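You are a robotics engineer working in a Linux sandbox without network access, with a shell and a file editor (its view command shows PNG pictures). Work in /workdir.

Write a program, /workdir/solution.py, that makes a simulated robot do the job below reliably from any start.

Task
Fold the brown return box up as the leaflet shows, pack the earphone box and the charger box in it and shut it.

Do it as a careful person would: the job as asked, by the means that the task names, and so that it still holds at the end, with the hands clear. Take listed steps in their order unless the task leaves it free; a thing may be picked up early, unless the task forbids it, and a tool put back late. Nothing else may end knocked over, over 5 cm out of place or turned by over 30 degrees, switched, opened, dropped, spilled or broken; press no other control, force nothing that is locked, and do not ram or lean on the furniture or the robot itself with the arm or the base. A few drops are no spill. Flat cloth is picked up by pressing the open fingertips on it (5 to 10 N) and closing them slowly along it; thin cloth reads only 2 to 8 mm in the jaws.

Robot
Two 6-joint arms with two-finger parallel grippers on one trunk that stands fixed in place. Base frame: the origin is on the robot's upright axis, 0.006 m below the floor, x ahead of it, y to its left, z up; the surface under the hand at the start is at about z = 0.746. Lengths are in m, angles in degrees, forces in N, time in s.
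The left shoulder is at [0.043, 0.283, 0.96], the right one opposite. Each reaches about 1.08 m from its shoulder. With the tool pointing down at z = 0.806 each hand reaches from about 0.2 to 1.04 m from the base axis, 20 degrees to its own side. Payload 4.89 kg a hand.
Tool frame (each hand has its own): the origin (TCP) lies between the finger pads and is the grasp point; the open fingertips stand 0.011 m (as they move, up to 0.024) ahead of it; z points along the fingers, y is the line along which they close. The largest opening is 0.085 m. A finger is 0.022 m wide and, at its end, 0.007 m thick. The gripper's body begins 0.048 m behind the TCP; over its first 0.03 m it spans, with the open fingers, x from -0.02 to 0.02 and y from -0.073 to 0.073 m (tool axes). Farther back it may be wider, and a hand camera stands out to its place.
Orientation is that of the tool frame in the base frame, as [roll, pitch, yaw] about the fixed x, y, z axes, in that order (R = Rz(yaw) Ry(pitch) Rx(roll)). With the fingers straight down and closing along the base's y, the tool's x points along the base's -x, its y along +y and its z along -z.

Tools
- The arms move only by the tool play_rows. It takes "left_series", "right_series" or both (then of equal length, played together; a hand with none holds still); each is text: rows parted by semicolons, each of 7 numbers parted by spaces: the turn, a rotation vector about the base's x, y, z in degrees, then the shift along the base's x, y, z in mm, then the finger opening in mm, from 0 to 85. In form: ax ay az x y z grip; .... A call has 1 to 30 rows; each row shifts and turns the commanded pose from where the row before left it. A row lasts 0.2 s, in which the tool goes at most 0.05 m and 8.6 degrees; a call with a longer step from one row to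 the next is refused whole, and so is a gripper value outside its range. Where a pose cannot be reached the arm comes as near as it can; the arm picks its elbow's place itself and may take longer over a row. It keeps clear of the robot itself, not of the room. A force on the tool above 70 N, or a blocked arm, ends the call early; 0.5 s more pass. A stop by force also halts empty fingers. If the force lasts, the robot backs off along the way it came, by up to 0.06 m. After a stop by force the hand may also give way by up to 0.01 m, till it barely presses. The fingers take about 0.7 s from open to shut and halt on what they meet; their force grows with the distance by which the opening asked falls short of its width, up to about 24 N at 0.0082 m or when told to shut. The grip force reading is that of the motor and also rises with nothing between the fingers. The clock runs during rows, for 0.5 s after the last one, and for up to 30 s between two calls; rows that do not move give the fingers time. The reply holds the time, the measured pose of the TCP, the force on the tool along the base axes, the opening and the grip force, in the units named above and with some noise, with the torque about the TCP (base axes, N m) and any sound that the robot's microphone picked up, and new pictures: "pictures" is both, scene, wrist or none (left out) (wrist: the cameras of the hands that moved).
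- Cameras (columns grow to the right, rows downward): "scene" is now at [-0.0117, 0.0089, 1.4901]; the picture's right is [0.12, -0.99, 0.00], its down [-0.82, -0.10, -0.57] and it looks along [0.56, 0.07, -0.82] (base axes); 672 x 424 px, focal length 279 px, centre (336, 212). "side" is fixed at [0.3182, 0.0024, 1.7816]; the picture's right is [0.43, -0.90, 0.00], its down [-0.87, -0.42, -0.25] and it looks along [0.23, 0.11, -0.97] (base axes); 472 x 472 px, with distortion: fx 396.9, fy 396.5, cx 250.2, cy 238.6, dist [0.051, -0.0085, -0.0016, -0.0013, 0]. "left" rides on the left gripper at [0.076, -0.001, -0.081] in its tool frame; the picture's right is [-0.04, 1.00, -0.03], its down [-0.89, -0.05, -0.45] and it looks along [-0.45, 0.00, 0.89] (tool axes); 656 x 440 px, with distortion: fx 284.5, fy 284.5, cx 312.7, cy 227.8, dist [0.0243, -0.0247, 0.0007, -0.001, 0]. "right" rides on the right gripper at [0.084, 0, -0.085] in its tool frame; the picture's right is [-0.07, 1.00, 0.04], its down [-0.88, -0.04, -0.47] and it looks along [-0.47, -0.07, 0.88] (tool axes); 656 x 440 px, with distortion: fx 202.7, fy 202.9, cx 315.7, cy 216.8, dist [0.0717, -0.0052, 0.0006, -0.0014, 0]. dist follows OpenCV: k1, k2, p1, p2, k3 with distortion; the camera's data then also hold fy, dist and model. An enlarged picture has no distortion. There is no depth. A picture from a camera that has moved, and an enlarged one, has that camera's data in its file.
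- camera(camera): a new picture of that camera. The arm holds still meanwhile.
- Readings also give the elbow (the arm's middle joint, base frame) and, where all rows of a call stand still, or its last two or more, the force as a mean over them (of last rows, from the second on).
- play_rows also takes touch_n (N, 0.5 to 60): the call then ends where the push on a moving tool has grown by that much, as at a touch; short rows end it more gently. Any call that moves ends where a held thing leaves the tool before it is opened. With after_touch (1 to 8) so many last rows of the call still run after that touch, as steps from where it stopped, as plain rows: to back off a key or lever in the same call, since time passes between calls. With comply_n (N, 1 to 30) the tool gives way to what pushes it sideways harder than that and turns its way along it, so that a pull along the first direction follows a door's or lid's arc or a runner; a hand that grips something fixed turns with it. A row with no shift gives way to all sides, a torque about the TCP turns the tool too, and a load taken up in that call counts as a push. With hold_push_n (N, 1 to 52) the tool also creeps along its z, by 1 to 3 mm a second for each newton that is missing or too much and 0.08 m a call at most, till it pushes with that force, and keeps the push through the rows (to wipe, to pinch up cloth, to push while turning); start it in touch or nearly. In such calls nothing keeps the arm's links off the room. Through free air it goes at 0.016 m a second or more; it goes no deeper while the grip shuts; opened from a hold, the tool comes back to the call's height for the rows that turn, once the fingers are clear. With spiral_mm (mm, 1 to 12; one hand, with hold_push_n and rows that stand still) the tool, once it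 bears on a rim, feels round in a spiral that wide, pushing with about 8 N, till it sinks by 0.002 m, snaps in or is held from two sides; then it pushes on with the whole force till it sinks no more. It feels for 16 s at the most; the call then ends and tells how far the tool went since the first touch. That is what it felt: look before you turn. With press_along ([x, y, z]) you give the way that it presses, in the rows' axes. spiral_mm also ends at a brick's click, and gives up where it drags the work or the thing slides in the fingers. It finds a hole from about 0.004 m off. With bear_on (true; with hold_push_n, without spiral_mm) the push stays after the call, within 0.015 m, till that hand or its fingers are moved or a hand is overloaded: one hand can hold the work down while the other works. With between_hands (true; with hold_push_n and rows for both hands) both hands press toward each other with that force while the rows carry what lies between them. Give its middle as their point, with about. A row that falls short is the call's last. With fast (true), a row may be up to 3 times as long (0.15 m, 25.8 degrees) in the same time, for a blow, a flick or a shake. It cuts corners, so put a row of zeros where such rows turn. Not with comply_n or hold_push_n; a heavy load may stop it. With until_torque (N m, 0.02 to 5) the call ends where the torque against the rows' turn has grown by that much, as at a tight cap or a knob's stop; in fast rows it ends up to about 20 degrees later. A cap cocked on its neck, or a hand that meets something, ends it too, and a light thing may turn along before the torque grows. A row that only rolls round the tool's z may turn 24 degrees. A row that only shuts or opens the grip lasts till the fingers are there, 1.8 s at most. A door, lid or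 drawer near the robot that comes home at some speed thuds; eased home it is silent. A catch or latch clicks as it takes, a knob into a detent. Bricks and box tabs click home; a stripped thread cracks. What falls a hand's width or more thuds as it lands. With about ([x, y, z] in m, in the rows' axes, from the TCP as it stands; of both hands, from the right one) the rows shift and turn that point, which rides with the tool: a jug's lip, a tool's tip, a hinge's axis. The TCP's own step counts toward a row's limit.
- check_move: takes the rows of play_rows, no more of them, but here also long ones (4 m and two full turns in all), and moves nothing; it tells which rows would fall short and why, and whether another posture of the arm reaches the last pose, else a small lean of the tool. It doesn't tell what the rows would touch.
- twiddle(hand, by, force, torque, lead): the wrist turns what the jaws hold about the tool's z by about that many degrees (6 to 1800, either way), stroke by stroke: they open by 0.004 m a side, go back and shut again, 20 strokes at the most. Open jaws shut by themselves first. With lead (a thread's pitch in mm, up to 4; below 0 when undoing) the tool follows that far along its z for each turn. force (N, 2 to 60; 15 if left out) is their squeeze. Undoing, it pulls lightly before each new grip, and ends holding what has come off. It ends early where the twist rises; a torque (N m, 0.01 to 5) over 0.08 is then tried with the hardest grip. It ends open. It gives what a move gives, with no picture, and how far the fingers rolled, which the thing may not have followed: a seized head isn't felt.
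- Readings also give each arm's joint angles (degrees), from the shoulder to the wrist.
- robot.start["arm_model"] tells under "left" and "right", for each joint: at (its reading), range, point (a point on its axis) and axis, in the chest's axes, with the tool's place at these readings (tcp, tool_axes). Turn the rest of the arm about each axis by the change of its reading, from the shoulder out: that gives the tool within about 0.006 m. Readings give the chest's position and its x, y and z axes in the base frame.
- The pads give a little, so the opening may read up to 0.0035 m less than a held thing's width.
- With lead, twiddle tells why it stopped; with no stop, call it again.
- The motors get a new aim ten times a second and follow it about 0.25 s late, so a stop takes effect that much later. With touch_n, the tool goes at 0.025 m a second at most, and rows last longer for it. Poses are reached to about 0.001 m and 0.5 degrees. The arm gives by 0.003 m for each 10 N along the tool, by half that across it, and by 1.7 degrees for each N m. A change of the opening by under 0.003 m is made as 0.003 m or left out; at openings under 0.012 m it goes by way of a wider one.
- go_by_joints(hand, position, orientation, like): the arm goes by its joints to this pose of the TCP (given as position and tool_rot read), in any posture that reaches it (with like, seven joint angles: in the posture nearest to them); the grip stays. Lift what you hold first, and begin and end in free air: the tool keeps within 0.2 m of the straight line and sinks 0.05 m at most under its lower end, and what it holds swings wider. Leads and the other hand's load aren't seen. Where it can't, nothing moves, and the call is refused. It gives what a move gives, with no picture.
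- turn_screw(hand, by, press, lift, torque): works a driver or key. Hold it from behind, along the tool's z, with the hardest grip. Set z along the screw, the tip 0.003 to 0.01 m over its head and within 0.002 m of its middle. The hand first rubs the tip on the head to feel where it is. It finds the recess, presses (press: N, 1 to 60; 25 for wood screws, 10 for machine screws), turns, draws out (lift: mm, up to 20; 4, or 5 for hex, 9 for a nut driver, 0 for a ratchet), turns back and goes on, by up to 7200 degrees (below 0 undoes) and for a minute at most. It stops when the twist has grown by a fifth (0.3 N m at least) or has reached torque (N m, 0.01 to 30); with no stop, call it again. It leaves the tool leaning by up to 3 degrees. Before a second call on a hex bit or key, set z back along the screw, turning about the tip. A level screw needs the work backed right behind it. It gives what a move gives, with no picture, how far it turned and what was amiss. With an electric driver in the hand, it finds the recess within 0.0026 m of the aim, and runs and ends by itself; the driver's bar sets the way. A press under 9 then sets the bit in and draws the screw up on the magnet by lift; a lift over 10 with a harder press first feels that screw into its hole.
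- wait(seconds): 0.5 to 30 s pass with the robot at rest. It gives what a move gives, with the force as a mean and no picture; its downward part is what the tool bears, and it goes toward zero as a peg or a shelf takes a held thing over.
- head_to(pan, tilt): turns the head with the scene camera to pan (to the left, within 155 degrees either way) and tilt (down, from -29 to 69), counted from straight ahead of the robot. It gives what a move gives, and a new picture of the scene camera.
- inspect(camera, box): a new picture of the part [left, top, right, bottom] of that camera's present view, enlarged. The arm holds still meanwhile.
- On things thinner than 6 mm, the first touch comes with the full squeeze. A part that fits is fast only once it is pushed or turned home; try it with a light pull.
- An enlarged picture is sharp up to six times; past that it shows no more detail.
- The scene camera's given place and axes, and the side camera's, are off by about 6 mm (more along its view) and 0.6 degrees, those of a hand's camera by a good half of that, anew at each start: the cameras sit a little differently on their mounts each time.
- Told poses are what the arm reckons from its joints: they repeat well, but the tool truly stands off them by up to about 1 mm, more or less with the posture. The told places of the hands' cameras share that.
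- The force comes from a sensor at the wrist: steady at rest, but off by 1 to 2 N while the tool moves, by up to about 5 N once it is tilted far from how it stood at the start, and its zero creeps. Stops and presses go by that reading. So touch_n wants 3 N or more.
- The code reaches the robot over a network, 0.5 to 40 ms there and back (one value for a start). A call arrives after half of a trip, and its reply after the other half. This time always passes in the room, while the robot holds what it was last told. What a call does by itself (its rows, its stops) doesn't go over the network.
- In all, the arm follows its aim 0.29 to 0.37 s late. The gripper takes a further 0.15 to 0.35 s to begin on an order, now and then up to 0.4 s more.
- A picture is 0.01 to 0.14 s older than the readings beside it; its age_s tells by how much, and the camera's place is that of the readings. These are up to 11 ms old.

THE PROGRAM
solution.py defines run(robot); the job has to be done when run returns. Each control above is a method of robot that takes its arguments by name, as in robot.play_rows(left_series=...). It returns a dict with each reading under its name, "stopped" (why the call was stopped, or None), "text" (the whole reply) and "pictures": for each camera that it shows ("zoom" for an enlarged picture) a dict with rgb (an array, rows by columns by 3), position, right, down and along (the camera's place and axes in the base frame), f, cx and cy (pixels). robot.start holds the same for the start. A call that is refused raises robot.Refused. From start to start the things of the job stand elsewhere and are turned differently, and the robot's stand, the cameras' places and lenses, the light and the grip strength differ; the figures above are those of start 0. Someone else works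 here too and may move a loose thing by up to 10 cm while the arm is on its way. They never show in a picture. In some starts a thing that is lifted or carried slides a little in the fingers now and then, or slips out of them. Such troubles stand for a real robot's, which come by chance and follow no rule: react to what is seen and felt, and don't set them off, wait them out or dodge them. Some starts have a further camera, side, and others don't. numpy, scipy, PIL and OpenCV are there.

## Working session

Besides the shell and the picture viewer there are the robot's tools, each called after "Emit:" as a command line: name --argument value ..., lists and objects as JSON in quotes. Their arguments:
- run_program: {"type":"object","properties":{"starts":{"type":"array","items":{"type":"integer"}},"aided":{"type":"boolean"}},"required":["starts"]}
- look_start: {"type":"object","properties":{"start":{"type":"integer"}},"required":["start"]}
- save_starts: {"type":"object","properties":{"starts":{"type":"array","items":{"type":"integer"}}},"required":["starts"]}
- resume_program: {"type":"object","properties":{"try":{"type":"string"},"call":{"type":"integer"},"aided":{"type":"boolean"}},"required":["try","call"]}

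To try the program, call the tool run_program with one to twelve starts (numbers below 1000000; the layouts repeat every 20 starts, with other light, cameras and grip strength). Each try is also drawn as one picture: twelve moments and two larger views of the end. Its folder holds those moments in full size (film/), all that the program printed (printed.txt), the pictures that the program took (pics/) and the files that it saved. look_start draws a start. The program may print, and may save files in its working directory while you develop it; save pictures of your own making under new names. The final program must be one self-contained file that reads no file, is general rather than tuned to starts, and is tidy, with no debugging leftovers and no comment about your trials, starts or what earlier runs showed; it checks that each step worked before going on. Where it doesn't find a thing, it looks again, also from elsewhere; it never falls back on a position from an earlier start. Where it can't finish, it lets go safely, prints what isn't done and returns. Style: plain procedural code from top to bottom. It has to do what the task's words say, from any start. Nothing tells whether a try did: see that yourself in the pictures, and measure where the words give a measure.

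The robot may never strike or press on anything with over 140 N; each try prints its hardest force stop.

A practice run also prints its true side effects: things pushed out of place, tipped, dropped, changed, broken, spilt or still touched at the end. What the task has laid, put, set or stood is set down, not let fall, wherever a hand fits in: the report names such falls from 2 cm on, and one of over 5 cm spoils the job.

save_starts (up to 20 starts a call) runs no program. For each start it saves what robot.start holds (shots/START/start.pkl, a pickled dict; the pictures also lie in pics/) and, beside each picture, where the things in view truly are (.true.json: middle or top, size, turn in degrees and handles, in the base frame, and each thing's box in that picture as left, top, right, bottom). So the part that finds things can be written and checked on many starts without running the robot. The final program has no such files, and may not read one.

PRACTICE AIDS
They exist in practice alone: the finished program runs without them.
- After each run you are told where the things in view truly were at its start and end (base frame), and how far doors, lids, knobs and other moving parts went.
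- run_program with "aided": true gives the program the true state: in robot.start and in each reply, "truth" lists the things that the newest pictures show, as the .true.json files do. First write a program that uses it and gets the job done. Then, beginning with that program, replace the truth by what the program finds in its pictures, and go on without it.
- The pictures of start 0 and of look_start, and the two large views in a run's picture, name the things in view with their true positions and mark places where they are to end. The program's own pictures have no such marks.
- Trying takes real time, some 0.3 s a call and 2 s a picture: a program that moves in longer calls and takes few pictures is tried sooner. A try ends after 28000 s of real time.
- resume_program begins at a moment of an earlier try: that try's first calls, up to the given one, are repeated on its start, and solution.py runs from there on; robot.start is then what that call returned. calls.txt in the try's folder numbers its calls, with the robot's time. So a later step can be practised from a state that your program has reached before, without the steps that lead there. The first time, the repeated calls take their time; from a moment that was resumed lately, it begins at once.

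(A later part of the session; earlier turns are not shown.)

Emit:
run_program --starts '[1000,2042,3105,4566,5728,6849,7916,8238,9379,10463,20571,30693]'

```text
start 1000: the program ran to its end; ended at 1000 s after 392 calls; force stops 0; side effects: none; picture: runs/054_start1000/film.png
truly, at the start (base frame, m): brown return box middle [0.496, 0.003, 0.747], turned -57.0 degrees; earphone box middle [0.547, 0.316, 0.755], turned -47.0 degrees; brown return box inside top [0.498, 0.004, 0.749], turned -57.0 degrees; charger box middle [0.524, -0.229, 0.755], turned -95.0 degrees; brown return box left lid wing middle [0.618, 0.197, 0.747], turned to 0.0 degrees (shut 90.0, open 0.0); brown return box lid middle [0.668, 0.115, 0.747], turned to 0.0 degrees (shut 90.0, open 0.0); brown return box lid flap middle [0.747, 0.166, 0.747], turned to 0.0 degrees (shut 90.0, open 0.0); brown return box left back ear middle [0.523, 0.149, 0.747], turned to 0.0 degrees (shut 90.0, open 0.0); brown return box back wall middle [0.584, 0.06, 0.747], turned to -0.0 degrees (shut 90.0, open 0.0); brown return box right lid wing middle [0.723, 0.036, 0.747], turned to 0.0 degrees (shut 90.0, open 0.0); brown return box left side middle [0.438, 0.093, 0.747], turned to -0.0 degrees (shut 90.0, open 0.0); green plug middle [0.618, 0.499, 0.751], turned -81.0 degrees; brown return box right side middle [0.555, -0.087, 0.747], turned to -0.0 degrees (shut 90.0, open 0.0); brown return box right back ear middle [0.64, -0.031, 0.747], turned to 0.0 degrees (shut 90.0, open 0.0); teal t-shirt middle [0.735, -0.585, 0.786], its own corners (two of the hem, then the upper outer ends) [[0.722, -0.551, 0.751], [0.709, -0.574, 0.751], [0.754, -0.657, 0.751], [0.666, -0.487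, 0.751]], the middle of its top edge [0.763, -0.53, 0.753], 19% lying open; returns basket middle [0.73, -0.579, 0.768], turned -89.0 degrees
truly, at the end (base frame, m): brown return box middle [0.475, -0.001, 0.747], turned -91.0 degrees; earphone box middle [0.48, 0.036, 0.758], turned -90.0 degrees; brown return box inside top [0.477, -0.001, 0.749], turned -91.0 degrees; charger box middle [0.479, -0.03, 0.758], turned -90.0 degrees; green lead middle [0.496, 0.563, 0.748]; green plug middle [0.618, 0.499, 0.751], turned -81.0 degrees; green plug middle [0.626, 0.605, 0.751], turned -91.0 degrees; brown return box right side middle [0.474, -0.08, 0.777], turned to 89.7 degrees (shut 90.0, open 0.0); brown return box left side middle [0.476, 0.077, 0.777], turned to 89.3 degrees (shut 90.0, open 0.0); brown return box right lid wing middle [0.478, -0.071, 0.783], turned to 102.2 degrees (shut 90.0, open 0.0); brown return box left lid wing middle [0.48, 0.07, 0.783], turned to 95.8 degrees (shut 90.0, open 0.0); brown return box right front ear middle [0.402, -0.052, 0.777], turned to 89.5 degrees (shut 90.0, open 0.0); brown return box left front ear middle [0.403, 0.051, 0.777], turned to 89.5 degrees (shut 90.0, open 0.0)
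truly, parts that move: brown return box left lid wing turns from 90 (shut) to 0 (open) degrees: 0 at the start, 0 to 172 on the way, 95.8 at the end; brown return box lid turns from 90 (shut) to 0 (open) degrees: 0 at the start, -0.8 to 92.4 on the way, 92.4 at the end; brown return box lid flap turns from 90 (shut) to 0 (open) degrees: 0 at the start, 0 to 109.8 on the way, 87.5 at the end; brown return box left back ear turns from 90 (shut) to 0 (open) degrees: 0 at the start, -77.1 to 162.6 on the way, 89.5 at the end; brown return box back wall turns from 90 (shut) to 0 (open) degrees: -0 at the start, -0.1 to 90.4 on the way, 87.9 at the end; brown return box right lid wing turns from 90 (shut) to 0 (open) degrees: 0 at the start, 0 to 172 on the way, 102.2 at the end; brown return box left side turns from 90 (shut) to 0 (open) degrees: -0 at the start, -0 to 160.6 on the way, 89.3 at the end; brown return box right side turns from 90 (shut) to 0 (open) degrees: -0 at the start, -0 to 160.7 on the way, 89.7 at the end

start 2042: the program ran to its end; ended at 937 s after 374 calls; force stops 0; side effects: none; picture: runs/054_start2042/film.png
truly, at the start (base frame, m): brown return box middle [0.54, 0.098, 0.746], turned -101.0 degrees; earphone box middle [0.625, 0.422, 0.754], turned 65.0 degrees; brown return box inside top [0.542, 0.097, 0.748], turned -101.0 degrees; charger box middle [0.619, -0.115, 0.754], turned 178.0 degrees; brown return box right side middle [0.518, -0.02, 0.746], turned to -0.0 degrees (shut 90.0, open 0.0); brown return box right back ear middle [0.616, -0.038, 0.746], turned to 0.0 degrees (shut 90.0, open 0.0); brown return box left back ear middle [0.659, 0.197, 0.746], turned to 0.0 degrees (shut 90.0,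 open 0.0); brown return box left side middle [0.562, 0.215, 0.746], turned to -0.0 degrees (shut 90.0, open 0.0); brown return box right front ear middle [0.42, -0.002, 0.746], turned to -0.0 degrees (shut 90.0, open 0.0); brown return box right lid wing middle [0.716, -0.045, 0.746], turned to 0.0 degrees (shut 90.0, open 0.0); brown return box left lid wing middle [0.755, 0.168, 0.746], turned to 0.0 degrees (shut 90.0, open 0.0); brown return box back wall middle [0.639, 0.079, 0.746], turned to -0.0 degrees (shut 90.0, open 0.0); brown return box left front ear middle [0.463, 0.233, 0.746], turned to -0.0 degrees (shut 90.0, open 0.0); leaflet middle [0.981, 0.393, 0.878], turned -77.0 degrees; brown return box front wall middle [0.442, 0.116, 0.746], turned to -0.0 degrees (shut 90.0, open 0.0); brown return box lid middle [0.732, 0.062, 0.746], turned to -0.0 degrees (shut 90.0, open 0.0)
truly, at the end (base frame, m): brown return box middle [0.486, 0.067, 0.746], turned -92.0 degrees; earphone box middle [0.489, 0.11, 0.757], turned 89.0 degrees; brown return box inside top [0.488, 0.067, 0.748], turned -92.0 degrees; charger box middle [0.489, 0.04, 0.757], turned 89.0 degrees; brown return box left side middle [0.489, 0.16, 0.774], turned to 90.0 degrees (shut 90.0, open 0.0); brown return box left lid wing middle [0.493, 0.153, 0.78], turned to 95.8 degrees (shut 90.0, open 0.0); brown return box left front ear middle [0.419, 0.131, 0.774], turned to 89.6 degrees (shut 90.0, open 0.0); brown return box wall top middle [0.417, 0.069, 0.801], turned to 94.0 degrees (shut 90.0, open 0.0); green lead middle [0.488, 0.676, 0.747]; brown return box left back ear middle [0.558, 0.128, 0.774], turned to 89.5 degrees (shut 90.0, open 0.0); brown return box lid middle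 [0.494, 0.067, 0.801], turned to 92.4 degrees (shut 90.0, open 0.0); brown return box lid flap middle [0.425, 0.069, 0.778], turned to 87.4 degrees (shut 90.0, open 0.0); brown return box front wall middle [0.413, 0.07, 0.774], turned to 89.5 degrees (shut 90.0, open 0.0); brown return box inner wall middle [0.42, 0.069, 0.774], turned to 85.2 degrees (shut 90.0, open 0.0); green plug middle [0.611, 0.649, 0.75], turned -90.0 degrees; teal t-shirt middle [0.746, -0.492, 0.785], its own corners (two of the hem, then the upper outer ends) [[0.734, -0.458, 0.751], [0.72, -0.482, 0.751], [0.765, -0.565, 0.75], [0.678, -0.395, 0.75]], the middle of its top edge [0.774, -0.437, 0.753], 19% lying open
truly, parts that move: brown return box right side turns from 90 (shut) to 0 (open) degrees: -0 at the start, -0 to 160.2 on the way, 90 at the end; brown return box right back ear turns from 90 (shut) to 0 (open) degrees: 0 at the start, -76 to 163 on the way, 89.5 at the end; brown return box left back ear turns from 90 (shut) to 0 (open) degrees: 0 at the start, -75.9 to 162 on the way, 89.5 at the end; brown return box left side turns from 90 (shut) to 0 (open) degrees: -0 at the start, -0 to 160.2 on the way, 90 at the end; brown return box right front ear turns from 90 (shut) to 0 (open) degrees: -0 at the start, -76.3 to 156.8 on the way, 89.6 at the end; brown return box right lid wing turns from 90 (shut) to 0 (open) degrees: 0 at the start, 0 to 172 on the way, 102.3 at the end; brown return box left lid wing turns from 90 (shut) to 0 (open) degrees: 0 at the start, 0 to 172 on the way, 95.8 at the end; brown return box back wall turns from 90 (shut) to 0 (open) degrees: -0 at the start, -0.1 to 90.4 on the way, 87.7 at the end

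start 3105: the program ran to its end; ended at 910 s after 367 calls; force stops 0; side effects: none; picture: runs/054_start3105/film.png
truly, at the start (base frame, m): brown return box middle [0.469, -0.073, 0.742], turned -87.0 degrees; earphone box middle [0.548, 0.208, 0.75], turned -99.0 degrees; brown return box inside top [0.471, -0.073, 0.744], turned -87.0 degrees; charger box middle [0.449, -0.266, 0.749], turned -137.0 degrees; teal t-shirt middle [0.634, -0.639, 0.781], its own corners (two of the hem, then the upper outer ends) [[0.623, -0.604, 0.747], [0.609, -0.628, 0.747], [0.65, -0.713, 0.746], [0.57, -0.538, 0.746]], the middle of its top edge [0.665, -0.586, 0.748], 19% lying open; returns basket middle [0.63, -0.633, 0.764], turned -92.0 degrees; brown return box left back ear middle [0.562, 0.047, 0.742], turned to 0.0 degrees (shut 90.0, open 0.0); brown return box left side middle [0.463, 0.042, 0.742], turned to -0.0 degrees (shut 90.0, open 0.0); brown return box right back ear middle [0.573, -0.183, 0.742], turned to 0.0 degrees (shut 90.0, open 0.0); brown return box left lid wing middle [0.66, 0.041, 0.742], turned to 0.0 degrees (shut 90.0, open 0.0); brown return box right lid wing middle [0.67, -0.167, 0.742], turned to 0.0 degrees (shut 90.0, open 0.0); brown return box right side middle [0.475, -0.188, 0.742], turned to -0.0 degrees (shut 90.0, open 0.0); brown return box left front ear middle [0.364, 0.037, 0.742], turned to -0.0 degrees (shut 90.0, open 0.0); brown return box back wall middle [0.568, -0.068, 0.742], turned to -0.0 degrees (shut 90.0, open 0.0); brown return box lid middle [0.662, -0.063, 0.742], turned to 0.0 degrees (shut 90.0, open 0.0); folded orange t-shirt middle [0.916, -0.627, 0.801], turned -92.0 degrees
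truly, at the end (base frame, m): brown return box middle [0.464, -0.036, 0.742], turned -94.0 degrees; earphone box middle [0.47, 0.004, 0.753], turned -94.0 degrees; brown return box inside top [0.466, -0.037, 0.744], turned -94.0 degrees; charger box middle [0.466, -0.064, 0.752], turned -94.0 degrees; green lead middle [0.409, 0.547, 0.745]; green plug middle [0.498, 0.556, 0.746], turned -118.0 degrees; green plug middle [0.551, 0.56, 0.747], turned -73.0 degrees; black lead middle [0.405, 0.634, 0.744]; brown return box right side middle [0.458, -0.125, 0.768], turned to 89.8 degrees (shut 90.0, open 0.0); brown return box right lid wing middle [0.462, -0.117, 0.775], turned to 102.1 degrees (shut 90.0, open 0.0); black plug middle [0.538, 0.627, 0.745], turned -95.0 degrees; brown return box right front ear middle [0.39, -0.09, 0.768], turned to 89.6 degrees (shut 90.0, open 0.0); teal t-shirt middle [0.634, -0.639, 0.781], its own corners (two of the hem, then the upper outer ends) [[0.623, -0.604, 0.747], [0.609, -0.628, 0.747], [0.65, -0.713, 0.746], [0.57, -0.538, 0.746]], the middle of its top edge [0.665, -0.586, 0.748], 19% lying open; brown return box right back ear middle [0.53, -0.101, 0.768], turned to 89.5 degrees (shut 90.0, open 0.0); returns basket middle [0.63, -0.633, 0.764], turned -92.0 degrees; black plug middle [0.506, 0.702, 0.746], turned -55.0 degrees
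truly, parts that move: brown return box left back ear turns from 90 (shut) to 0 (open) degrees: 0 at the start, -76.9 to 163.7 on the way, 89.5 at the end; brown return box left side turns from 90 (shut) to 0 (open) degrees: -0 at the start, -0 to 160.2 on the way, 89.8 at the end; brown return box right back ear turns from 90 (shut) to 0 (open) degrees: 0 at the start, -76.4 to 162.4 on the way, 89.5 at the end; brown return box left lid wing turns from 90 (shut) to 0 (open) degrees: 0 at the start, 0 to 172 on the way, 96 at the end; brown return box right lid wing turns from 90 (shut) to 0 (open) degrees: 0 at the start, 0 to 172 on the way, 102.1 at the end; brown return box right side turns from 90 (shut) to 0 (open) degrees: -0 at the start, -0 to 160.1 on the way, 89.8 at the end; brown return box left front ear turns from 90 (shut) to 0 (open) degrees: -0 at the start, -76.6 to 156.3 on the way, 89.6 at the end; brown return box back wall turns from 90 (shut) to 0 (open) degrees: -0 at the start, -0.6 to 90.5 on the way, 87.6 at the end

start 4566: the program ran to its end; ended at 913 s after 354 calls; force stops 0; side effects: none; picture: runs/054_start4566/film.png
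truly, at the start (base frame, m): brown return box middle [0.487, 0.116, 0.737], turned -68.0 degrees; earphone box middle [0.498, 0.411, 0.745], turned 150.0 degrees; brown return box inside top [0.489, 0.116, 0.739], turned -68.0 degrees; charger box middle [0.513, -0.137, 0.745], turned 127.0 degrees; brown return box left lid wing middle [0.639, 0.286, 0.737], turned to 0.0 degrees (shut 90.0, open 0.0); brown return box left back ear middle [0.538, 0.257, 0.737], turned to 0.0 degrees (shut 90.0, open 0.0); green plug middle [0.562, 0.616, 0.741], turned -116.0 degrees; brown return box lid middle [0.674, 0.191, 0.737], turned to 0.0 degrees (shut 90.0, open 0.0); brown return box lid flap middle [0.761, 0.227, 0.737], turned to 0.0 degrees (shut 90.0, open 0.0); brown return box right side middle [0.529, 0.012, 0.737], turned to -0.0 degrees (shut 90.0, open 0.0); brown return box right back ear middle [0.622, 0.05, 0.737], turned to 0.0 degrees (shut 90.0, open 0.0); brown return box left side middle [0.445, 0.219, 0.737], turned to -0.0 degrees (shut 90.0, open 0.0); brown return box right front ear middle [0.437, -0.026, 0.737], turned to -0.0 degrees (shut 90.0, open 0.0); brown return box back wall middle [0.583, 0.154, 0.737], turned to -0.0 degrees (shut 90.0, open 0.0); leaflet middle [0.966, 0.337, 0.869], turned -79.0 degrees; brown return box front wall middle [0.391, 0.077, 0.737], turned to -0.0 degrees (shut 90.0, open 0.0)
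truly, at the end (base frame, m): brown return box middle [0.466, 0.055, 0.737], turned -91.0 degrees; earphone box middle [0.47, 0.089, 0.748], turned 89.0 degrees; brown return box inside top [0.468, 0.055, 0.739], turned -91.0 degrees; charger box middle [0.47, 0.023, 0.748], turned 89.0 degrees; brown return box left side middle [0.467, 0.138, 0.766], turned to 89.7 degrees (shut 90.0, open 0.0); brown return box left lid wing middle [0.471, 0.132, 0.773], turned to 95.7 degrees (shut 90.0, open 0.0); brown return box left front ear middle [0.395, 0.111, 0.766], turned to 89.6 degrees (shut 90.0, open 0.0); green plug middle [0.562, 0.616, 0.741], turned -116.0 degrees; brown return box left back ear middle [0.538, 0.108, 0.766], turned to 89.5 degrees (shut 90.0, open 0.0); brown return box wall top middle [0.394, 0.056, 0.794], turned to 93.9 degrees (shut 90.0, open 0.0); teal t-shirt middle [0.722, -0.477, 0.776], its own corners (two of the hem, then the upper outer ends) [[0.71, -0.443, 0.742], [0.696, -0.467, 0.742], [0.741, -0.55, 0.741], [0.654, -0.379, 0.741]], the middle of its top edge [0.75, -0.422, 0.743], 19% lying open; brown return box lid middle [0.473, 0.055, 0.795], turned to 92.2 degrees (shut 90.0, open 0.0); brown return box lid flap middle [0.403, 0.056, 0.771], turned to 87.6 degrees (shut 90.0, open 0.0); returns basket middle [0.717, -0.471, 0.759], turned -89.0 degrees; brown return box front wall middle [0.391, 0.056, 0.766], turned to 89.5 degrees (shut 90.0, open 0.0); brown return box inner wall middle [0.398, 0.056, 0.766], turned to 85.4 degrees (shut 90.0, open 0.0)
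truly, parts that move: brown return box left lid wing turns from 90 (shut) to 0 (open) degrees: 0 at the start, 0 to 172 on the way, 95.7 at the end; brown return box left back ear turns from 90 (shut) to 0 (open) degrees: 0 at the start, -77.3 to 161.4 on the way, 89.5 at the end; brown return box lid turns from 90 (shut) to 0 (open) degrees: 0 at the start, -0.5 to 92.2 on the way, 92.2 at the end; brown return box lid flap turns from 90 (shut) to 0 (open) degrees: 0 at the start, 0 to 112 on the way, 87.6 at the end; brown return box right side turns from 90 (shut) to 0 (open) degrees: -0 at the start, -0 to 160.3 on the way, 90 at the end; brown return box right back ear turns from 90 (shut) to 0 (open) degrees: 0 at the start, -76.1 to 163 on the way, 89.5 at the end; brown return box left side turns from 90 (shut) to 0 (open) degrees: -0 at the start, -0 to 160.7 on the way, 89.7 at the end; brown return box right front ear turns from 90 (shut) to 0 (open) degrees: -0 at the start, -76.6 to 157.8 on the way, 89.6 at the end

start 5728: the program ran to its end; ended at 892 s after 348 calls; force stops 0; side effects: none; picture: runs/054_start5728/film.png
truly, at the start (base frame, m): brown return box middle [0.469, 0.06, 0.737], turned -125.0 degrees; earphone box middle [0.514, 0.327, 0.745], turned -156.0 degrees; brown return box inside top [0.471, 0.059, 0.739], turned -125.0 degrees; charger box middle [0.463, -0.217, 0.744], turned 28.0 degrees; leaflet middle [0.892, 0.317, 0.868], turned -82.0 degrees; brown return box left side middle [0.536, 0.157, 0.737], turned to -0.0 degrees (shut 90.0, open 0.0); brown return box left front ear middle [0.449, 0.217, 0.737], turned to -0.0 degrees (shut 90.0, open 0.0); brown return box left back ear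 middle [0.622, 0.098, 0.737], turned to 0.0 degrees (shut 90.0, open 0.0); brown return box right lid wing middle [0.585, -0.149, 0.737], turned to 0.0 degrees (shut 90.0, open 0.0); brown return box lid flap middle [0.724, -0.115, 0.737], turned to 0.0 degrees (shut 90.0, open 0.0); green plug middle [0.608, 0.579, 0.741], turned -82.0 degrees; brown return box lid middle [0.643, -0.059, 0.737], turned to 0.0 degrees (shut 90.0, open 0.0); brown return box left lid wing middle [0.706, 0.026, 0.737], turned to 0.0 degrees (shut 90.0, open 0.0); brown return box right back ear middle [0.489, -0.096, 0.737], turned to 0.0 degrees (shut 90.0, open 0.0); brown return box front wall middle [0.38, 0.122, 0.737], turned to -0.0 degrees (shut 90.0, open 0.0); brown return box back wall middle [0.558, -0.001, 0.737], turned to -0.0 degrees (shut 90.0, open 0.0)
truly, at the end (base frame, m): brown return box middle [0.455, 0.026, 0.737], turned -94.0 degrees; earphone box middle [0.461, 0.064, 0.748], turned 86.0 degrees; brown return box inside top [0.457, 0.025, 0.739], turned -94.0 degrees; charger box middle [0.457, -0.006, 0.747], turned 86.0 degrees; teal t-shirt middle [0.574, -0.553, 0.776], its own corners (two of the hem, then the upper outer ends) [[0.566, -0.517, 0.741], [0.55, -0.539, 0.741], [0.584, -0.627, 0.741], [0.519, -0.446, 0.741]], the middle of its top edge [0.609, -0.502, 0.743], 19% lying open; returns basket middle [0.57, -0.546, 0.758], turned -97.0 degrees; green lead middle [0.471, 0.616, 0.738]; brown return box left side middle [0.461, 0.114, 0.766], turned to 90.0 degrees (shut 90.0, open 0.0); brown return box left lid wing middle [0.464, 0.107, 0.774], turned to 95.9 degrees (shut 90.0, open 0.0); green plug middle [0.608, 0.579, 0.741], turned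 -82.0 degrees; brown return box left front ear middle [0.384, 0.089, 0.766], turned to 89.6 degrees (shut 90.0, open 0.0); green plug middle [0.588, 0.649, 0.741], turned -101.0 degrees; brown return box right side middle [0.449, -0.063, 0.766], turned to 89.7 degrees (shut 90.0, open 0.0); brown return box right lid wing middle [0.453, -0.054, 0.774], turned to 102.2 degrees (shut 90.0, open 0.0); brown return box left back ear middle [0.535, 0.079, 0.766], turned to 89.5 degrees (shut 90.0, open 0.0); brown return box wall top middle [0.38, 0.031, 0.795], turned to 93.9 degrees (shut 90.0, open 0.0)
truly, parts that move: brown return box left side turns from 90 (shut) to 0 (open) degrees: -0 at the start, -0 to 160.4 on the way, 90 at the end; brown return box left front ear turns from 90 (shut) to 0 (open) degrees: -0 at the start, -76.4 to 156.2 on the way, 89.6 at the end; brown return box left back ear turns from 90 (shut) to 0 (open) degrees: 0 at the start, -76.1 to 162.1 on the way, 89.5 at the end; brown return box right lid wing turns from 90 (shut) to 0 (open) degrees: 0 at the start, 0 to 172 on the way, 102.2 at the end; brown return box lid flap turns from 90 (shut) to 0 (open) degrees: 0 at the start, 0 to 111.7 on the way, 87.9 at the end; brown return box lid turns from 90 (shut) to 0 (open) degrees: 0 at the start, -0.8 to 91.9 on the way, 91.9 at the end; brown return box left lid wing turns from 90 (shut) to 0 (open) degrees: 0 at the start, 0 to 172 on the way, 95.9 at the end; brown return box right back ear turns from 90 (shut) to 0 (open) degrees: 0 at the start, -76.6 to 163.7 on the way, 89.5 at the end

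start 6849: the program ran to its end; ended at 843 s after 363 calls; force stops 0; side effects: none; picture: runs/054_start6849/film.png
truly, at the start (base frame, m): brown return box middle [0.483, -0.076, 0.739], turned -116.0 degrees; earphone box middle [0.348, 0.297, 0.747], turned -93.0 degrees; brown return box inside top [0.485, -0.076, 0.74], turned -116.0 degrees; charger box middle [0.462, -0.283, 0.746], turned 43.0 degrees; leaflet middle [0.799, 0.22, 0.87], turned -71.0 degrees; brown return box right lid wing middle [0.611, -0.255, 0.739], turned to 0.0 degrees (shut 90.0, open 0.0); teal t-shirt middle [0.61, -0.598, 0.777], its own corners (two of the hem, then the upper outer ends) [[0.597, -0.564, 0.743], [0.584, -0.588, 0.743], [0.63, -0.671, 0.742], [0.54, -0.501, 0.742]], the middle of its top edge [0.637, -0.543, 0.744], 19% lying open; brown return box right back ear middle [0.52, -0.223, 0.739], turned to 0.0 degrees (shut 90.0, open 0.0); returns basket middle [0.605, -0.593, 0.758], turned -88.0 degrees; brown return box lid flap middle [0.733, -0.196, 0.739], turned to 0.0 degrees (shut 90.0, open 0.0); brown return box lid middle [0.654, -0.158, 0.739], turned to -0.0 degrees (shut 90.0, open 0.0); brown return box left side middle [0.534, 0.03, 0.739], turned to -0.0 degrees (shut 90.0, open 0.0); brown return box left front ear middle [0.446, 0.072, 0.739], turned to -0.0 degrees (shut 90.0, open 0.0); brown return box right side middle [0.433, -0.181, 0.739], turned to -0.0 degrees (shut 90.0, open 0.0); brown return box back wall middle [0.571, -0.118, 0.739], turned to -0.0 degrees (shut 90.0, open 0.0); brown return box left back ear middle [0.621, -0.012, 0.739], turned to 0.0 degrees (shut 90.0, open 0.0)
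truly, at the end (base frame, m): brown return box middle [0.452, -0.049, 0.739], turned -98.0 degrees; earphone box middle [0.285, 0.324, 0.747], turned -92.0 degrees; brown return box inside top [0.454, -0.049, 0.74], turned -98.0 degrees; charger box middle [0.462, -0.283, 0.746], turned 43.0 degrees; green plug middle [0.442, 0.505, 0.742], turned -124.0 degrees; green lead middle [0.358, 0.619, 0.74]; brown return box right side middle [0.439, -0.139, 0.765], turned to 90.0 degrees (shut 90.0, open 0.0); green plug middle [0.505, 0.635, 0.742], turned -119.0 degrees; teal t-shirt middle [0.61, -0.598, 0.777], its own corners (two of the hem, then the upper outer ends) [[0.597, -0.564, 0.743], [0.584, -0.588, 0.743], [0.63, -0.671, 0.742], [0.54, -0.501, 0.742]], the middle of its top edge [0.637, -0.543, 0.744], 19% lying open; returns basket middle [0.605, -0.593, 0.758], turned -88.0 degrees; brown return box right front ear middle [0.377, -0.099, 0.765], turned to 89.6 degrees (shut 90.0, open 0.0); brown return box right back ear middle [0.512, -0.12, 0.765], turned to 86.2 degrees (shut 90.0, open 0.0); brown return box right lid wing middle [0.626, -0.156, 0.78], turned to 103.1 degrees (shut 90.0, open 0.0); black plug middle [0.41, 0.726, 0.742], turned -144.0 degrees; brown return box wall top middle [0.385, -0.039, 0.791], turned to 93.9 degrees (shut 90.0, open 0.0); black plug middle [0.493, 0.713, 0.742], turned -82.0 degrees
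truly, parts that move: brown return box right lid wing turns from 90 (shut) to 0 (open) degrees: 0 at the start, 0 to 172 on the way, 103.1 at the end; brown return box right back ear turns from 90 (shut) to 0 (open) degrees: 0 at the start, -76.8 to 161.3 on the way, 86.2 at the end; brown return box lid flap turns from 90 (shut) to 0 (open) degrees: 0 at the start, 0 to 110.9 on the way, 64.9 at the end; brown return box lid turns from 90 (shut) to 0 (open) degrees: -0 at the start, -0.2 to -0 on the way, 0 at the end; brown return box left side turns from 90 (shut) to 0 (open) degrees: -0 at the start, -0 to 160 on the way, 90 at the end; brown return box left front ear turns from 90 (shut) to 0 (open) degrees: -0 at the start, -75.7 to 157.9 on the way, 89.6 at the end; brown return box right side turns from 90 (shut) to 0 (open) degrees: -0 at the start, -0 to 160.4 on the way, 90 at the end; brown return box back wall turns from 90 (shut) to 0 (open) degrees: -0 at the start, -0.1 to 89 on the way, 10.3 at the end
Stopped, because a place is out of reach. Not done: pack the earphone box and the charger box; shut the lid.

start 7916: the program ran to its end; ended at 996 s after 391 calls; force stops 0; side effects: none; picture: runs/054_start7916/film.png
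truly, at the start (base frame, m): brown return box middle [0.576, -0.028, 0.749], turned -115.0 degrees; earphone box middle [0.627, 0.321, 0.756], turned -129.0 degrees; brown return box inside top [0.577, -0.028, 0.75], turned -115.0 degrees; charger box middle [0.498, -0.251, 0.757], turned 2.0 degrees; brown return box left front ear middle [0.535, 0.128, 0.749], turned to -0.0 degrees (shut 90.0, open 0.0); brown return box right back ear middle [0.614, -0.182, 0.749], turned to 0.0 degrees (shut 90.0, open 0.0); brown return box left side middle [0.628, 0.084, 0.749], turned to -0.0 degrees (shut 90.0, open 0.0); brown return box right lid wing middle [0.711, -0.215, 0.749], turned to 0.0 degrees (shut 90.0, open 0.0); brown return box right side middle [0.523, -0.139, 0.749], turned to -0.0 degrees (shut 90.0, open 0.0); brown return box left back ear middle [0.719, 0.041, 0.749], turned to 0.0 degrees (shut 90.0, open 0.0); brown return box back wall middle [0.668, -0.071, 0.749], turned to -0.0 degrees (shut 90.0, open 0.0); brown return box wall top middle [0.455, 0.029, 0.749], turned to -0.0 degrees (shut 90.0, open 0.0); brown return box front wall middle [0.483, 0.016, 0.749], turned to -0.0 degrees (shut 90.0, open 0.0); brown return box lid middle [0.756, -0.112, 0.749], turned to 0.0 degrees (shut 90.0, open 0.0); brown return box inner wall middle [0.428, 0.042, 0.749], turned to -0.0 degrees (shut 90.0, open 0.0); brown return box right front ear middle [0.43, -0.095, 0.749], turned to -0.0 degrees (shut 90.0, open 0.0)
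truly, at the end (base frame, m): brown return box middle [0.486, -0.012, 0.749], turned -96.0 degrees; earphone box middle [0.493, 0.038, 0.759], turned -95.0 degrees; brown return box inside top [0.488, -0.012, 0.75], turned -96.0 degrees; charger box middle [0.486, -0.032, 0.76], turned 85.0 degrees; green lead middle [0.566, 0.609, 0.75]; brown return box right side middle [0.477, -0.107, 0.776], turned to 89.8 degrees (shut 90.0, open 0.0); brown return box right lid wing middle [0.482, -0.099, 0.783], turned to 101.9 degrees (shut 90.0, open 0.0); brown return box left side middle [0.496, 0.084, 0.776], turned to 89.8 degrees (shut 90.0, open 0.0); brown return box right front ear middle [0.409, -0.068, 0.776], turned to 89.6 degrees (shut 90.0, open 0.0); brown return box left lid wing middle [0.499, 0.077, 0.783], turned to 95.6 degrees (shut 90.0, open 0.0); brown return box left front ear middle [0.422, 0.059, 0.776], turned to 89.6 degrees (shut 90.0, open 0.0); teal t-shirt middle [0.687, -0.609, 0.787], its own corners (two of the hem, then the upper outer ends) [[0.677, -0.574, 0.753], [0.662, -0.597, 0.753], [0.699, -0.684, 0.752], [0.628, -0.505, 0.752]], the middle of its top edge [0.72, -0.558, 0.754], 19% lying open; brown return box right back ear middle [0.551, -0.085, 0.776], turned to 89.5 degrees (shut 90.0, open 0.0); returns basket middle [0.682, -0.603, 0.769], turned -95.0 degrees
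truly, parts that move: brown return box left front ear turns from 90 (shut) to 0 (open) degrees: -0 at the start, -75.4 to 160 on the way, 89.6 at the end; brown return box right back ear turns from 90 (shut) to 0 (open) degrees: 0 at the start, -77.2 to 160.8 on the way, 89.5 at the end; brown return box left side turns from 90 (shut) to 0 (open) degrees: -0 at the start, -0 to 160 on the way, 89.8 at the end; brown return box right lid wing turns from 90 (shut) to 0 (open) degrees: 0 at the start, 0 to 172 on the way, 101.9 at the end; brown return box right side turns from 90 (shut) to 0 (open) degrees: -0 at the start, -0 to 160.6 on the way, 89.8 at the end; brown return box left back ear turns from 90 (shut) to 0 (open) degrees: 0 at the start, -75.2 to 162.3 on the way, 89.5 at the end; brown return box back wall turns from 90 (shut) to 0 (open) degrees: -0 at the start, -0.4 to 90.4 on the way, 87.8 at the end; brown return box wall top turns from 90 (shut) to 0 (open) degrees: -0 at the start, -0.2 to 94.1 on the way, 93.9 at the end

start 8238: the program ran to its end; ended at 989 s after 382 calls; force stops 0; side effects: none; picture: runs/054_start8238/film.png
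truly, at the start (base frame, m): brown return box middle [0.557, 0.036, 0.74], turned -58.0 degrees; earphone box middle [0.496, 0.302, 0.748], turned -109.0 degrees; brown return box inside top [0.559, 0.036, 0.742], turned -58.0 degrees; charger box middle [0.539, -0.194, 0.748], turned -35.0 degrees; brown return box left lid wing middle [0.655, 0.217, 0.74], turned to 0.0 degrees (shut 90.0, open 0.0); brown return box right side middle [0.617, -0.058, 0.74], turned to -0.0 degrees (shut 90.0, open 0.0); brown return box right front ear middle [0.539, -0.108, 0.74], turned to -0.0 degrees (shut 90.0, open 0.0); brown return box lid flap middle [0.775, 0.174, 0.74], turned to 0.0 degrees (shut 90.0, open 0.0); brown return box right back ear middle [0.693, -0.009, 0.74], turned to 0.0 degrees (shut 90.0, open 0.0); brown return box left back ear middle [0.574, 0.178, 0.74], turned to 0.0 degrees (shut 90.0, open 0.0); leaflet middle [0.96, 0.262, 0.872], turned -95.0 degrees; brown return box lid middle [0.706, 0.13, 0.74], turned to -0.0 degrees (shut 90.0, open 0.0); green plug middle [0.607, 0.59, 0.744], turned -49.0 degrees; brown return box front wall middle [0.48, -0.013, 0.74], turned to -0.0 degrees (shut 90.0, open 0.0); brown return box wall top middle [0.457, -0.028, 0.74], turned to -0.0 degrees (shut 90.0, open 0.0); brown return box right lid wing middle [0.763, 0.048, 0.74], turned to 0.0 degrees (shut 90.0, open 0.0)
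truly, at the end (base frame, m): brown return box middle [0.506, 0.021, 0.74], turned -100.0 degrees; earphone box middle [0.515, 0.059, 0.751], turned -99.0 degrees; brown return box inside top [0.508, 0.021, 0.742], turned -100.0 degrees; charger box middle [0.504, -0.013, 0.751], turned -100.0 degrees; green lead middle [0.481, 0.582, 0.741]; green plug middle [0.607, 0.59, 0.744], turned -49.0 degrees; brown return box left front ear middle [0.454, 0.089, 0.765], turned to 89.6 degrees (shut 90.0, open 0.0); brown return box left side middle [0.521, 0.107, 0.765], turned to 89.8 degrees (shut 90.0, open 0.0); brown return box left lid wing middle [0.524, 0.1, 0.771], turned to 95.5 degrees (shut 90.0, open 0.0); green plug middle [0.598, 0.642, 0.744], turned -82.0 degrees; teal t-shirt middle [0.696, -0.581, 0.779], its own corners (two of the hem, then the upper outer ends) [[0.685, -0.547, 0.744], [0.671, -0.57, 0.744], [0.712, -0.655, 0.744], [0.632, -0.48, 0.744]], the middle of its top edge [0.727, -0.528, 0.746], 19% lying open; brown return box right side middle [0.491, -0.064, 0.765], turned to 89.8 degrees (shut 90.0, open 0.0); brown return box right lid wing middle [0.497, -0.057, 0.771], turned to 101.5 degrees (shut 90.0, open 0.0); returns basket middle [0.691, -0.575, 0.762], turned -92.0 degrees; brown return box wall top middle [0.444, 0.032, 0.788], turned to 94.0 degrees (shut 90.0, open 0.0); brown return box front wall middle [0.44, 0.033, 0.765], turned to 89.4 degrees (shut 90.0, open 0.0)
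truly, parts that move: brown return box left lid wing turns from 90 (shut) to 0 (open) degrees: 0 at the start, 0 to 172 on the way, 95.5 at the end; brown return box right side turns from 90 (shut) to 0 (open) degrees: -0 at the start, -0 to 159.4 on the way, 89.8 at the end; brown return box right front ear turns from 90 (shut) to 0 (open) degrees: -0 at the start, -75 to 160.1 on the way, 89.6 at the end; brown return box lid flap turns from 90 (shut) to 0 (open) degrees: 0 at the start, 0 to 111 on the way, 87.2 at the end; brown return box right back ear turns from 90 (shut) to 0 (open) degrees: 0 at the start, -74.6 to 163.3 on the way, 89.4 at the end; brown return box left back ear turns from 90 (shut) to 0 (open) degrees: 0 at the start, -75.7 to 162.7 on the way, 89.4 at the end; brown return box lid turns from 90 (shut) to 0 (open) degrees: -0 at the start, -0.1 to 92.4 on the way, 92.4 at the end; brown return box front wall turns from 90 (shut) to 0 (open) degrees: -0 at the start, -0.1 to 90.6 on the way, 89.4 at the end

start 9379: the program ran to its end; ended at 934 s after 381 calls; force stops 1, the hardest at 70 N; side effects: none; picture: runs/054_start9379/film.png
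truly, at the start (base frame, m): brown return box middle [0.48, -0.02, 0.739], turned -102.0 degrees; earphone box middle [0.492, 0.275, 0.747], turned 111.0 degrees; brown return box inside top [0.482, -0.021, 0.74], turned -102.0 degrees; charger box middle [0.413, -0.307, 0.746], turned -137.0 degrees; leaflet middle [0.912, 0.141, 0.87], turned -82.0 degrees; brown return box right lid wing middle [0.663, -0.158, 0.739], turned to 0.0 degrees (shut 90.0, open 0.0); brown return box right back ear middle [0.56, -0.148, 0.739], turned to 0.0 degrees (shut 90.0, open 0.0); brown return box lid middle [0.68, -0.063, 0.739], turned to 0.0 degrees (shut 90.0, open 0.0); brown return box back wall middle [0.583, -0.042, 0.739], turned to -0.0 degrees (shut 90.0, open 0.0); brown return box right side middle [0.458, -0.126, 0.739], turned to -0.0 degrees (shut 90.0, open 0.0); brown return box lid flap middle [0.773, -0.082, 0.739], turned to 0.0 degrees (shut 90.0, open 0.0); brown return box left back ear middle [0.605, 0.064, 0.739], turned to 0.0 degrees (shut 90.0, open 0.0); brown return box left lid wing middle [0.704, 0.032, 0.739], turned to 0.0 degrees (shut 90.0, open 0.0); green plug middle [0.519, 0.512, 0.742], turned -92.0 degrees; brown return box left side middle [0.503, 0.086, 0.739], turned to -0.0 degrees (shut 90.0, open 0.0); brown return box right front ear middle [0.357, -0.105, 0.739], turned to -0.0 degrees (shut 90.0, open 0.0)
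truly, at the end (base frame, m): brown return box middle [0.451, -0.051, 0.739], turned -92.0 degrees; earphone box middle [0.455, -0.014, 0.75], turned 88.0 degrees; brown return box inside top [0.453, -0.051, 0.74], turned -92.0 degrees; charger box middle [0.455, -0.085, 0.749], turned -92.0 degrees; green lead middle [0.402, 0.546, 0.74]; green plug middle [0.519, 0.512, 0.742], turned -92.0 degrees; green plug middle [0.539, 0.598, 0.742], turned -76.0 degrees; brown return box right side middle [0.448, -0.133, 0.765], turned to 90.2 degrees (shut 90.0, open 0.0); brown return box right lid wing middle [0.452, -0.124, 0.772], turned to 102.4 degrees (shut 90.0, open 0.0); brown return box right front ear middle [0.374, -0.102, 0.765], turned to 89.6 degrees (shut 90.0, open 0.0); black lead middle [0.44, 0.685, 0.74]; brown return box right back ear middle [0.524, -0.106, 0.765], turned to 89.5 degrees (shut 90.0, open 0.0); brown return box wall top middle [0.376, -0.048, 0.791], turned to 93.9 degrees (shut 90.0, open 0.0); black plug middle [0.572, 0.66, 0.742], turned -74.0 degrees; brown return box lid middle [0.458, -0.051, 0.792], turned to 92.3 degrees (shut 90.0, open 0.0); teal t-shirt middle [0.642, -0.653, 0.777], its own corners (two of the hem, then the upper outer ends) [[0.631, -0.619, 0.743], [0.617, -0.642, 0.743], [0.658, -0.727, 0.743], [0.578, -0.552, 0.742]], the middle of its top edge [0.673, -0.6, 0.745], 19% lying open
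truly, parts that move: brown return box right lid wing turns from 90 (shut) to 0 (open) degrees: 0 at the start, 0 to 172 on the way, 102.4 at the end; brown return box right back ear turns from 90 (shut) to 0 (open) degrees: 0 at the start, -77 to 160.5 on the way, 89.5 at the end; brown return box lid turns from 90 (shut) to 0 (open) degrees: 0 at the start, -0.6 to 92.3 on the way, 92.3 at the end; brown return box back wall turns from 90 (shut) to 0 (open) degrees: -0 at the start, -0.2 to 90.5 on the way, 87.7 at the end; brown return box right side turns from 90 (shut) to 0 (open) degrees: -0 at the start, -0 to 160.5 on the way, 90.2 at the end; brown return box lid flap turns from 90 (shut) to 0 (open) degrees: 0 at the start, 0 to 112.8 on the way, 87.4 at the end; brown return box left back ear turns from 90 (shut) to 0 (open) degrees: 0 at the start, -75.3 to 160.9 on the way, 89.5 at the end; brown return box left lid wing turns from 90 (shut) to 0 (open) degrees: 0 at the start, 0 to 172 on the way, 95.8 at the end

start 10463: the program ran to its end; ended at 918 s after 363 calls; force stops 0; side effects: none; picture: runs/054_start10463/film.png
truly, at the start (base frame, m): brown return box middle [0.443, -0.049, 0.746], turned -118.0 degrees; earphone box middle [0.479, 0.231, 0.753], turned 74.0 degrees; brown return box inside top [0.445, -0.05, 0.748], turned -118.0 degrees; charger box middle [0.388, -0.266, 0.754], turned 51.0 degrees; brown return box lid flap middle [0.711, -0.192, 0.746], turned to 0.0 degrees (shut 90.0, open 0.0); brown return box right lid wing middle [0.577, -0.245, 0.746], turned to 0.0 degrees (shut 90.0, open 0.0); leaflet middle [0.869, 0.286, 0.878], turned -94.0 degrees; brown return box lid middle [0.626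, -0.147, 0.746], turned to 0.0 degrees (shut 90.0, open 0.0); brown return box right back ear middle [0.478, -0.205, 0.746], turned to 0.0 degrees (shut 90.0, open 0.0); brown return box left lid wing middle [0.681, -0.051, 0.746], turned to 0.0 degrees (shut 90.0, open 0.0); brown return box back wall middle [0.537, -0.099, 0.746], turned to -0.0 degrees (shut 90.0, open 0.0); brown return box left back ear middle [0.592, 0.009, 0.746], turned to 0.0 degrees (shut 90.0, open 0.0); brown return box left side middle [0.501, 0.058, 0.746], turned to -0.0 degrees (shut 90.0, open 0.0); teal t-shirt middle [0.596, -0.601, 0.785], its own corners (two of the hem, then the upper outer ends) [[0.585, -0.567, 0.75], [0.57, -0.59, 0.75], [0.611, -0.675, 0.75], [0.532, -0.499, 0.75]], the middle of its top edge [0.627, -0.548, 0.752], 19% lying open; brown return box right side middle [0.386, -0.156, 0.746], turned to -0.0 degrees (shut 90.0, open 0.0); returns basket middle [0.591, -0.595, 0.767], turned -92.0 degrees
truly, at the end (base frame, m): brown return box middle [0.459, -0.034, 0.746], turned -91.0 degrees; earphone box middle [0.463, 0.01, 0.756], turned 89.0 degrees; brown return box inside top [0.46, -0.034, 0.748], turned -91.0 degrees; charger box middle [0.463, -0.064, 0.757], turned 89.0 degrees; green plug middle [0.505, 0.538, 0.75], turned -111.0 degrees; green lead middle [0.401, 0.601, 0.747]; green plug middle [0.541, 0.591, 0.75], turned -106.0 degrees; teal t-shirt middle [0.596, -0.601, 0.785], its own corners (two of the hem, then the upper outer ends) [[0.585, -0.567, 0.75], [0.57, -0.59, 0.75], [0.611, -0.675, 0.75], [0.532, -0.499, 0.75]], the middle of its top edge [0.627, -0.548, 0.752], 19% lying open; brown return box right side middle [0.457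, -0.127, 0.774], turned to 89.8 degrees (shut 90.0, open 0.0); brown return box right lid wing middle [0.461, -0.118, 0.781], turned to 102.0 degrees (shut 90.0, open 0.0); returns basket middle [0.591, -0.595, 0.767], turned -92.0 degrees; brown return box right front ear middle [0.383, -0.095, 0.774], turned to 89.6 degrees (shut 90.0, open 0.0); brown return box right back ear middle [0.533, -0.099, 0.774], turned to 89.5 degrees (shut 90.0, open 0.0); black plug middle [0.524, 0.685, 0.749], turned -92.0 degrees; brown return box left side middle [0.46, 0.06, 0.774], turned to 89.8 degrees (shut 90.0, open 0.0); brown return box left lid wing middle [0.464, 0.053, 0.781], turned to 95.6 degrees (shut 90.0, open 0.0)
truly, parts that move: brown return box lid flap turns from 90 (shut) to 0 (open) degrees: 0 at the start, 0 to 110.7 on the way, 87.5 at the end; brown return box right lid wing turns from 90 (shut) to 0 (open) degrees: 0 at the start, 0 to 172 on the way, 102 at the end; brown return box lid turns from 90 (shut) to 0 (open) degrees: 0 at the start, -0.6 to 92.3 on the way, 92.3 at the end; brown return box right back ear turns from 90 (shut) to 0 (open) degrees: 0 at the start, -76.5 to 162.2 on the way, 89.5 at the end; brown return box left lid wing turns from 90 (shut) to 0 (open) degrees: 0 at the start, 0 to 172 on the way, 95.6 at the end; brown return box back wall turns from 90 (shut) to 0 (open) degrees: -0 at the start, -0.2 to 90.4 on the way, 87.8 at the end; brown return box left back ear turns from 90 (shut) to 0 (open) degrees: 0 at the start, -76.4 to 162.7 on the way, 89.5 at the end; brown return box left side turns from 90 (shut) to 0 (open) degrees: -0 at the start, -0 to 160.4 on the way, 89.8 at the end

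start 20571: the program ran to its end; ended at 877 s after 346 calls; force stops 0; side effects: none; picture: runs/054_start20571/film.png
truly, at the start (base frame, m): brown return box middle [0.531, -0.046, 0.74], turned -117.0 degrees; earphone box middle [0.518, 0.257, 0.747], turned 129.0 degrees; brown return box inside top [0.533, -0.047, 0.741], turned -117.0 degrees; charger box middle [0.464, -0.262, 0.747], turned -83.0 degrees; brown return box right back ear middle [0.568, -0.19, 0.74], turned to 0.0 degrees (shut 90.0, open 0.0); brown return box left front ear middle [0.494, 0.097, 0.74], turned to -0.0 degrees (shut 90.0, open 0.0); brown return box right side middle [0.48, -0.145, 0.74], turned to -0.0 degrees (shut 90.0, open 0.0); brown return box left side middle [0.582, 0.053, 0.74], turned to -0.0 degrees (shut 90.0, open 0.0); brown return box right lid wing middle [0.661, -0.225, 0.74], turned to 0.0 degrees (shut 90.0, open 0.0); brown return box back wall middle [0.62, -0.092, 0.74], turned to -0.0 degrees (shut 90.0, open 0.0); brown return box right front ear middle [0.393, -0.1, 0.74], turned to -0.0 degrees (shut 90.0, open 0.0); brown return box lid middle [0.704, -0.135, 0.74], turned to 0.0 degrees (shut 90.0, open 0.0); brown return box wall top middle [0.415, 0.013, 0.74], turned to -0.0 degrees (shut 90.0, open 0.0); brown return box front wall middle [0.442, -0.001, 0.74], turned to -0.0 degrees (shut 90.0, open 0.0); brown return box inner wall middle [0.389, 0.027, 0.74], turned to -0.0 degrees (shut 90.0, open 0.0); brown return box left back ear middle [0.67, 0.008, 0.74], turned to 0.0 degrees (shut 90.0, open 0.0)
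truly, at the end (base frame, m): brown return box middle [0.497, -0.034, 0.74], turned -99.0 degrees; earphone box middle [0.504, 0.003, 0.75], turned 81.0 degrees; brown return box inside top [0.498, -0.034, 0.741], turned -99.0 degrees; charger box middle [0.497, -0.067, 0.75], turned -98.0 degrees; green lead middle [0.435, 0.57, 0.741]; green plug middle [0.559, 0.518, 0.743], turned -135.0 degrees; brown return box right side middle [0.483, -0.117, 0.767], turned to 89.3 degrees (shut 90.0, open 0.0); green plug middle [0.55, 0.631, 0.743], turned -86.0 degrees; brown return box right lid wing middle [0.488, -0.109, 0.774], turned to 102.4 degrees (shut 90.0, open 0.0); teal t-shirt middle [0.615, -0.65, 0.778], its own corners (two of the hem, then the upper outer ends) [[0.605, -0.615, 0.744], [0.59, -0.637, 0.744], [0.628, -0.724, 0.744], [0.555, -0.546, 0.744]], the middle of its top edge [0.647, -0.597, 0.746], 19% lying open; brown return box right front ear middle [0.419, -0.078, 0.767], turned to 89.6 degrees (shut 90.0, open 0.0); returns basket middle [0.61, -0.644, 0.762], turned -94.0 degrees; brown return box right back ear middle [0.557, -0.1, 0.767], turned to 89.5 degrees (shut 90.0, open 0.0); brown return box wall top middle [0.428, -0.023, 0.793], turned to 90.7 degrees (shut 90.0, open 0.0); brown return box lid middle [0.504, -0.035, 0.794], turned to 92.2 degrees (shut 90.0, open 0.0); brown return box left side middle [0.51, 0.05, 0.767], turned to 89.3 degrees (shut 90.0, open 0.0)
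truly, parts that move: brown return box right back ear turns from 90 (shut) to 0 (open) degrees: 0 at the start, -77.3 to 162.6 on the way, 89.5 at the end; brown return box left front ear turns from 90 (shut) to 0 (open) degrees: -0 at the start, -76.2 to 156.4 on the way, 89.6 at the end; brown return box right side turns from 90 (shut) to 0 (open) degrees: -0 at the start, -0 to 160.6 on the way, 89.3 at the end; brown return box left side turns from 90 (shut) to 0 (open) degrees: -0 at the start, -0 to 160.1 on the way, 89.3 at the end; brown return box right lid wing turns from 90 (shut) to 0 (open) degrees: 0 at the start, 0 to 172 on the way, 102.4 at the end; brown return box back wall turns from 90 (shut) to 0 (open) degrees: -0 at the start, -0.5 to 90.4 on the way, 87.7 at the end; brown return box right front ear turns from 90 (shut) to 0 (open) degrees: -0 at the start, -77.7 to 156.2 on the way, 89.6 at the end; brown return box lid turns from 90 (shut) to 0 (open) degrees: 0 at the start, -0.4 to 92.2 on the way, 92.2 at the end

start 30693: the program ran to its end; ended at 869 s after 342 calls; force stops 0; side effects: none; picture: runs/054_start30693/film.png
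truly, at the start (base frame, m): brown return box middle [0.506, -0.038, 0.736], turned -58.0 degrees; earphone box middle [0.486, 0.266, 0.743], turned -81.0 degrees; brown return box inside top [0.507, -0.037, 0.737], turned -58.0 degrees; charger box middle [0.474, -0.281, 0.742], turned 30.0 degrees; brown return box left lid wing middle [0.607, 0.144, 0.736], turned to 0.0 degrees (shut 90.0, open 0.0); brown return box left back ear middle [0.525, 0.105, 0.736], turned to 0.0 degrees (shut 90.0, open 0.0); brown return box left side middle [0.447, 0.056, 0.736], turned to 0.0 degrees (shut 90.0, open 0.0); brown return box lid middle [0.657, 0.058, 0.736], turned to -0.0 degrees (shut 90.0, open 0.0); brown return box lid flap middle [0.727, 0.102, 0.736], turned to 0.0 degrees (shut 90.0, open 0.0); brown return box back wall middle [0.584, 0.011, 0.736], turned to -0.0 degrees (shut 90.0, open 0.0); green plug middle [0.576, 0.531, 0.739], turned -94.0 degrees; green plug middle [0.603, 0.543, 0.739], turned -125.0 degrees; brown return box right side middle [0.565, -0.131, 0.736], turned to 0.0 degrees (shut 90.0, open 0.0); brown return box right front ear middle [0.485, -0.181, 0.736], turned to -0.0 degrees (shut 90.0, open 0.0); brown return box left front ear middle [0.368, 0.006, 0.736], turned to -0.0 degrees (shut 90.0, open 0.0); brown return box right back ear middle [0.642, -0.082, 0.736], turned to 0.0 degrees (shut 90.0, open 0.0)
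truly, at the end (base frame, m): brown return box middle [0.462, -0.029, 0.736], turned -91.0 degrees; earphone box middle [0.465, 0.008, 0.746], turned -91.0 degrees; brown return box inside top [0.464, -0.029, 0.737], turned -91.0 degrees; charger box middle [0.464, -0.064, 0.745], turned 89.0 degrees; green lead middle [0.475, 0.586, 0.737]; green plug middle [0.576, 0.531, 0.739], turned -94.0 degrees; green plug middle [0.603, 0.543, 0.739], turned -125.0 degrees; brown return box right side middle [0.461, -0.115, 0.76], turned to 90.0 degrees (shut 90.0, open 0.0); brown return box right lid wing middle [0.465, -0.107, 0.766], turned to 102.4 degrees (shut 90.0, open 0.0); teal t-shirt middle [0.614, -0.618, 0.774], its own corners (two of the hem, then the upper outer ends) [[0.604, -0.583, 0.74], [0.589, -0.605, 0.74], [0.627, -0.692, 0.739], [0.554, -0.514, 0.739]], the middle of its top edge [0.647, -0.566, 0.741], 19% lying open; returns basket middle [0.61, -0.612, 0.758], turned -94.0 degrees; brown return box right front ear middle [0.396, -0.085, 0.76], turned to 89.6 degrees (shut 90.0, open 0.0); brown return box right back ear middle [0.526, -0.09, 0.76], turned to 89.4 degrees (shut 90.0, open 0.0); brown return box left side middle [0.463, 0.058, 0.76], turned to 90.0 degrees (shut 90.0, open 0.0); brown return box left lid wing middle [0.468, 0.051, 0.766], turned to 95.8 degrees (shut 90.0, open 0.0); brown return box wall top middle [0.397, -0.028, 0.783], turned to 93.9 degrees (shut 90.0, open 0.0)
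truly, parts that move: brown return box left lid wing turns from 90 (shut) to 0 (open) degrees: 0 at the start, 0 to 172 on the way, 95.8 at the end; brown return box left back ear turns from 90 (shut) to 0 (open) degrees: 0 at the start, -75.6 to 159.1 on the way, 89.4 at the end; brown return box left side turns from 90 (shut) to 0 (open) degrees: 0 at the start, 0 to 159.7 on the way, 90 at the end; brown return box lid turns from 90 (shut) to 0 (open) degrees: -0 at the start, -0.4 to 92.7 on the way, 92.7 at the end; brown return box lid flap turns from 90 (shut) to 0 (open) degrees: 0 at the start, 0 to 111.7 on the way, 86.9 at the end; brown return box back wall turns from 90 (shut) to 0 (open) degrees: -0 at the start, -0.2 to 90.5 on the way, 87.4 at the end; brown return box right side turns from 90 (shut) to 0 (open) degrees: 0 at the start, 0 to 159.5 on the way, 90 at the end; brown return box right front ear turns from 90 (shut) to 0 (open) degrees: -0 at the start, -74.7 to 158.8 on the way, 89.6 at the end
```

```bash
cd /workdir; for d in runs/054_*; do echo "$d: [$(cat $d/printed.txt)]"; done
```

```text
runs/054_start1000: []
runs/054_start10463: []
runs/054_start2042: []
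runs/054_start20571: []
runs/054_start30693: []
runs/054_start3105: []
runs/054_start4566: []
runs/054_start5728: []
runs/054_start6849: [Stopped, because a place is out of reach. Not done: pack the earphone box and the charger box; shut the lid.]
runs/054_start7916: []
runs/054_start8238: []
runs/054_start9379: []
```

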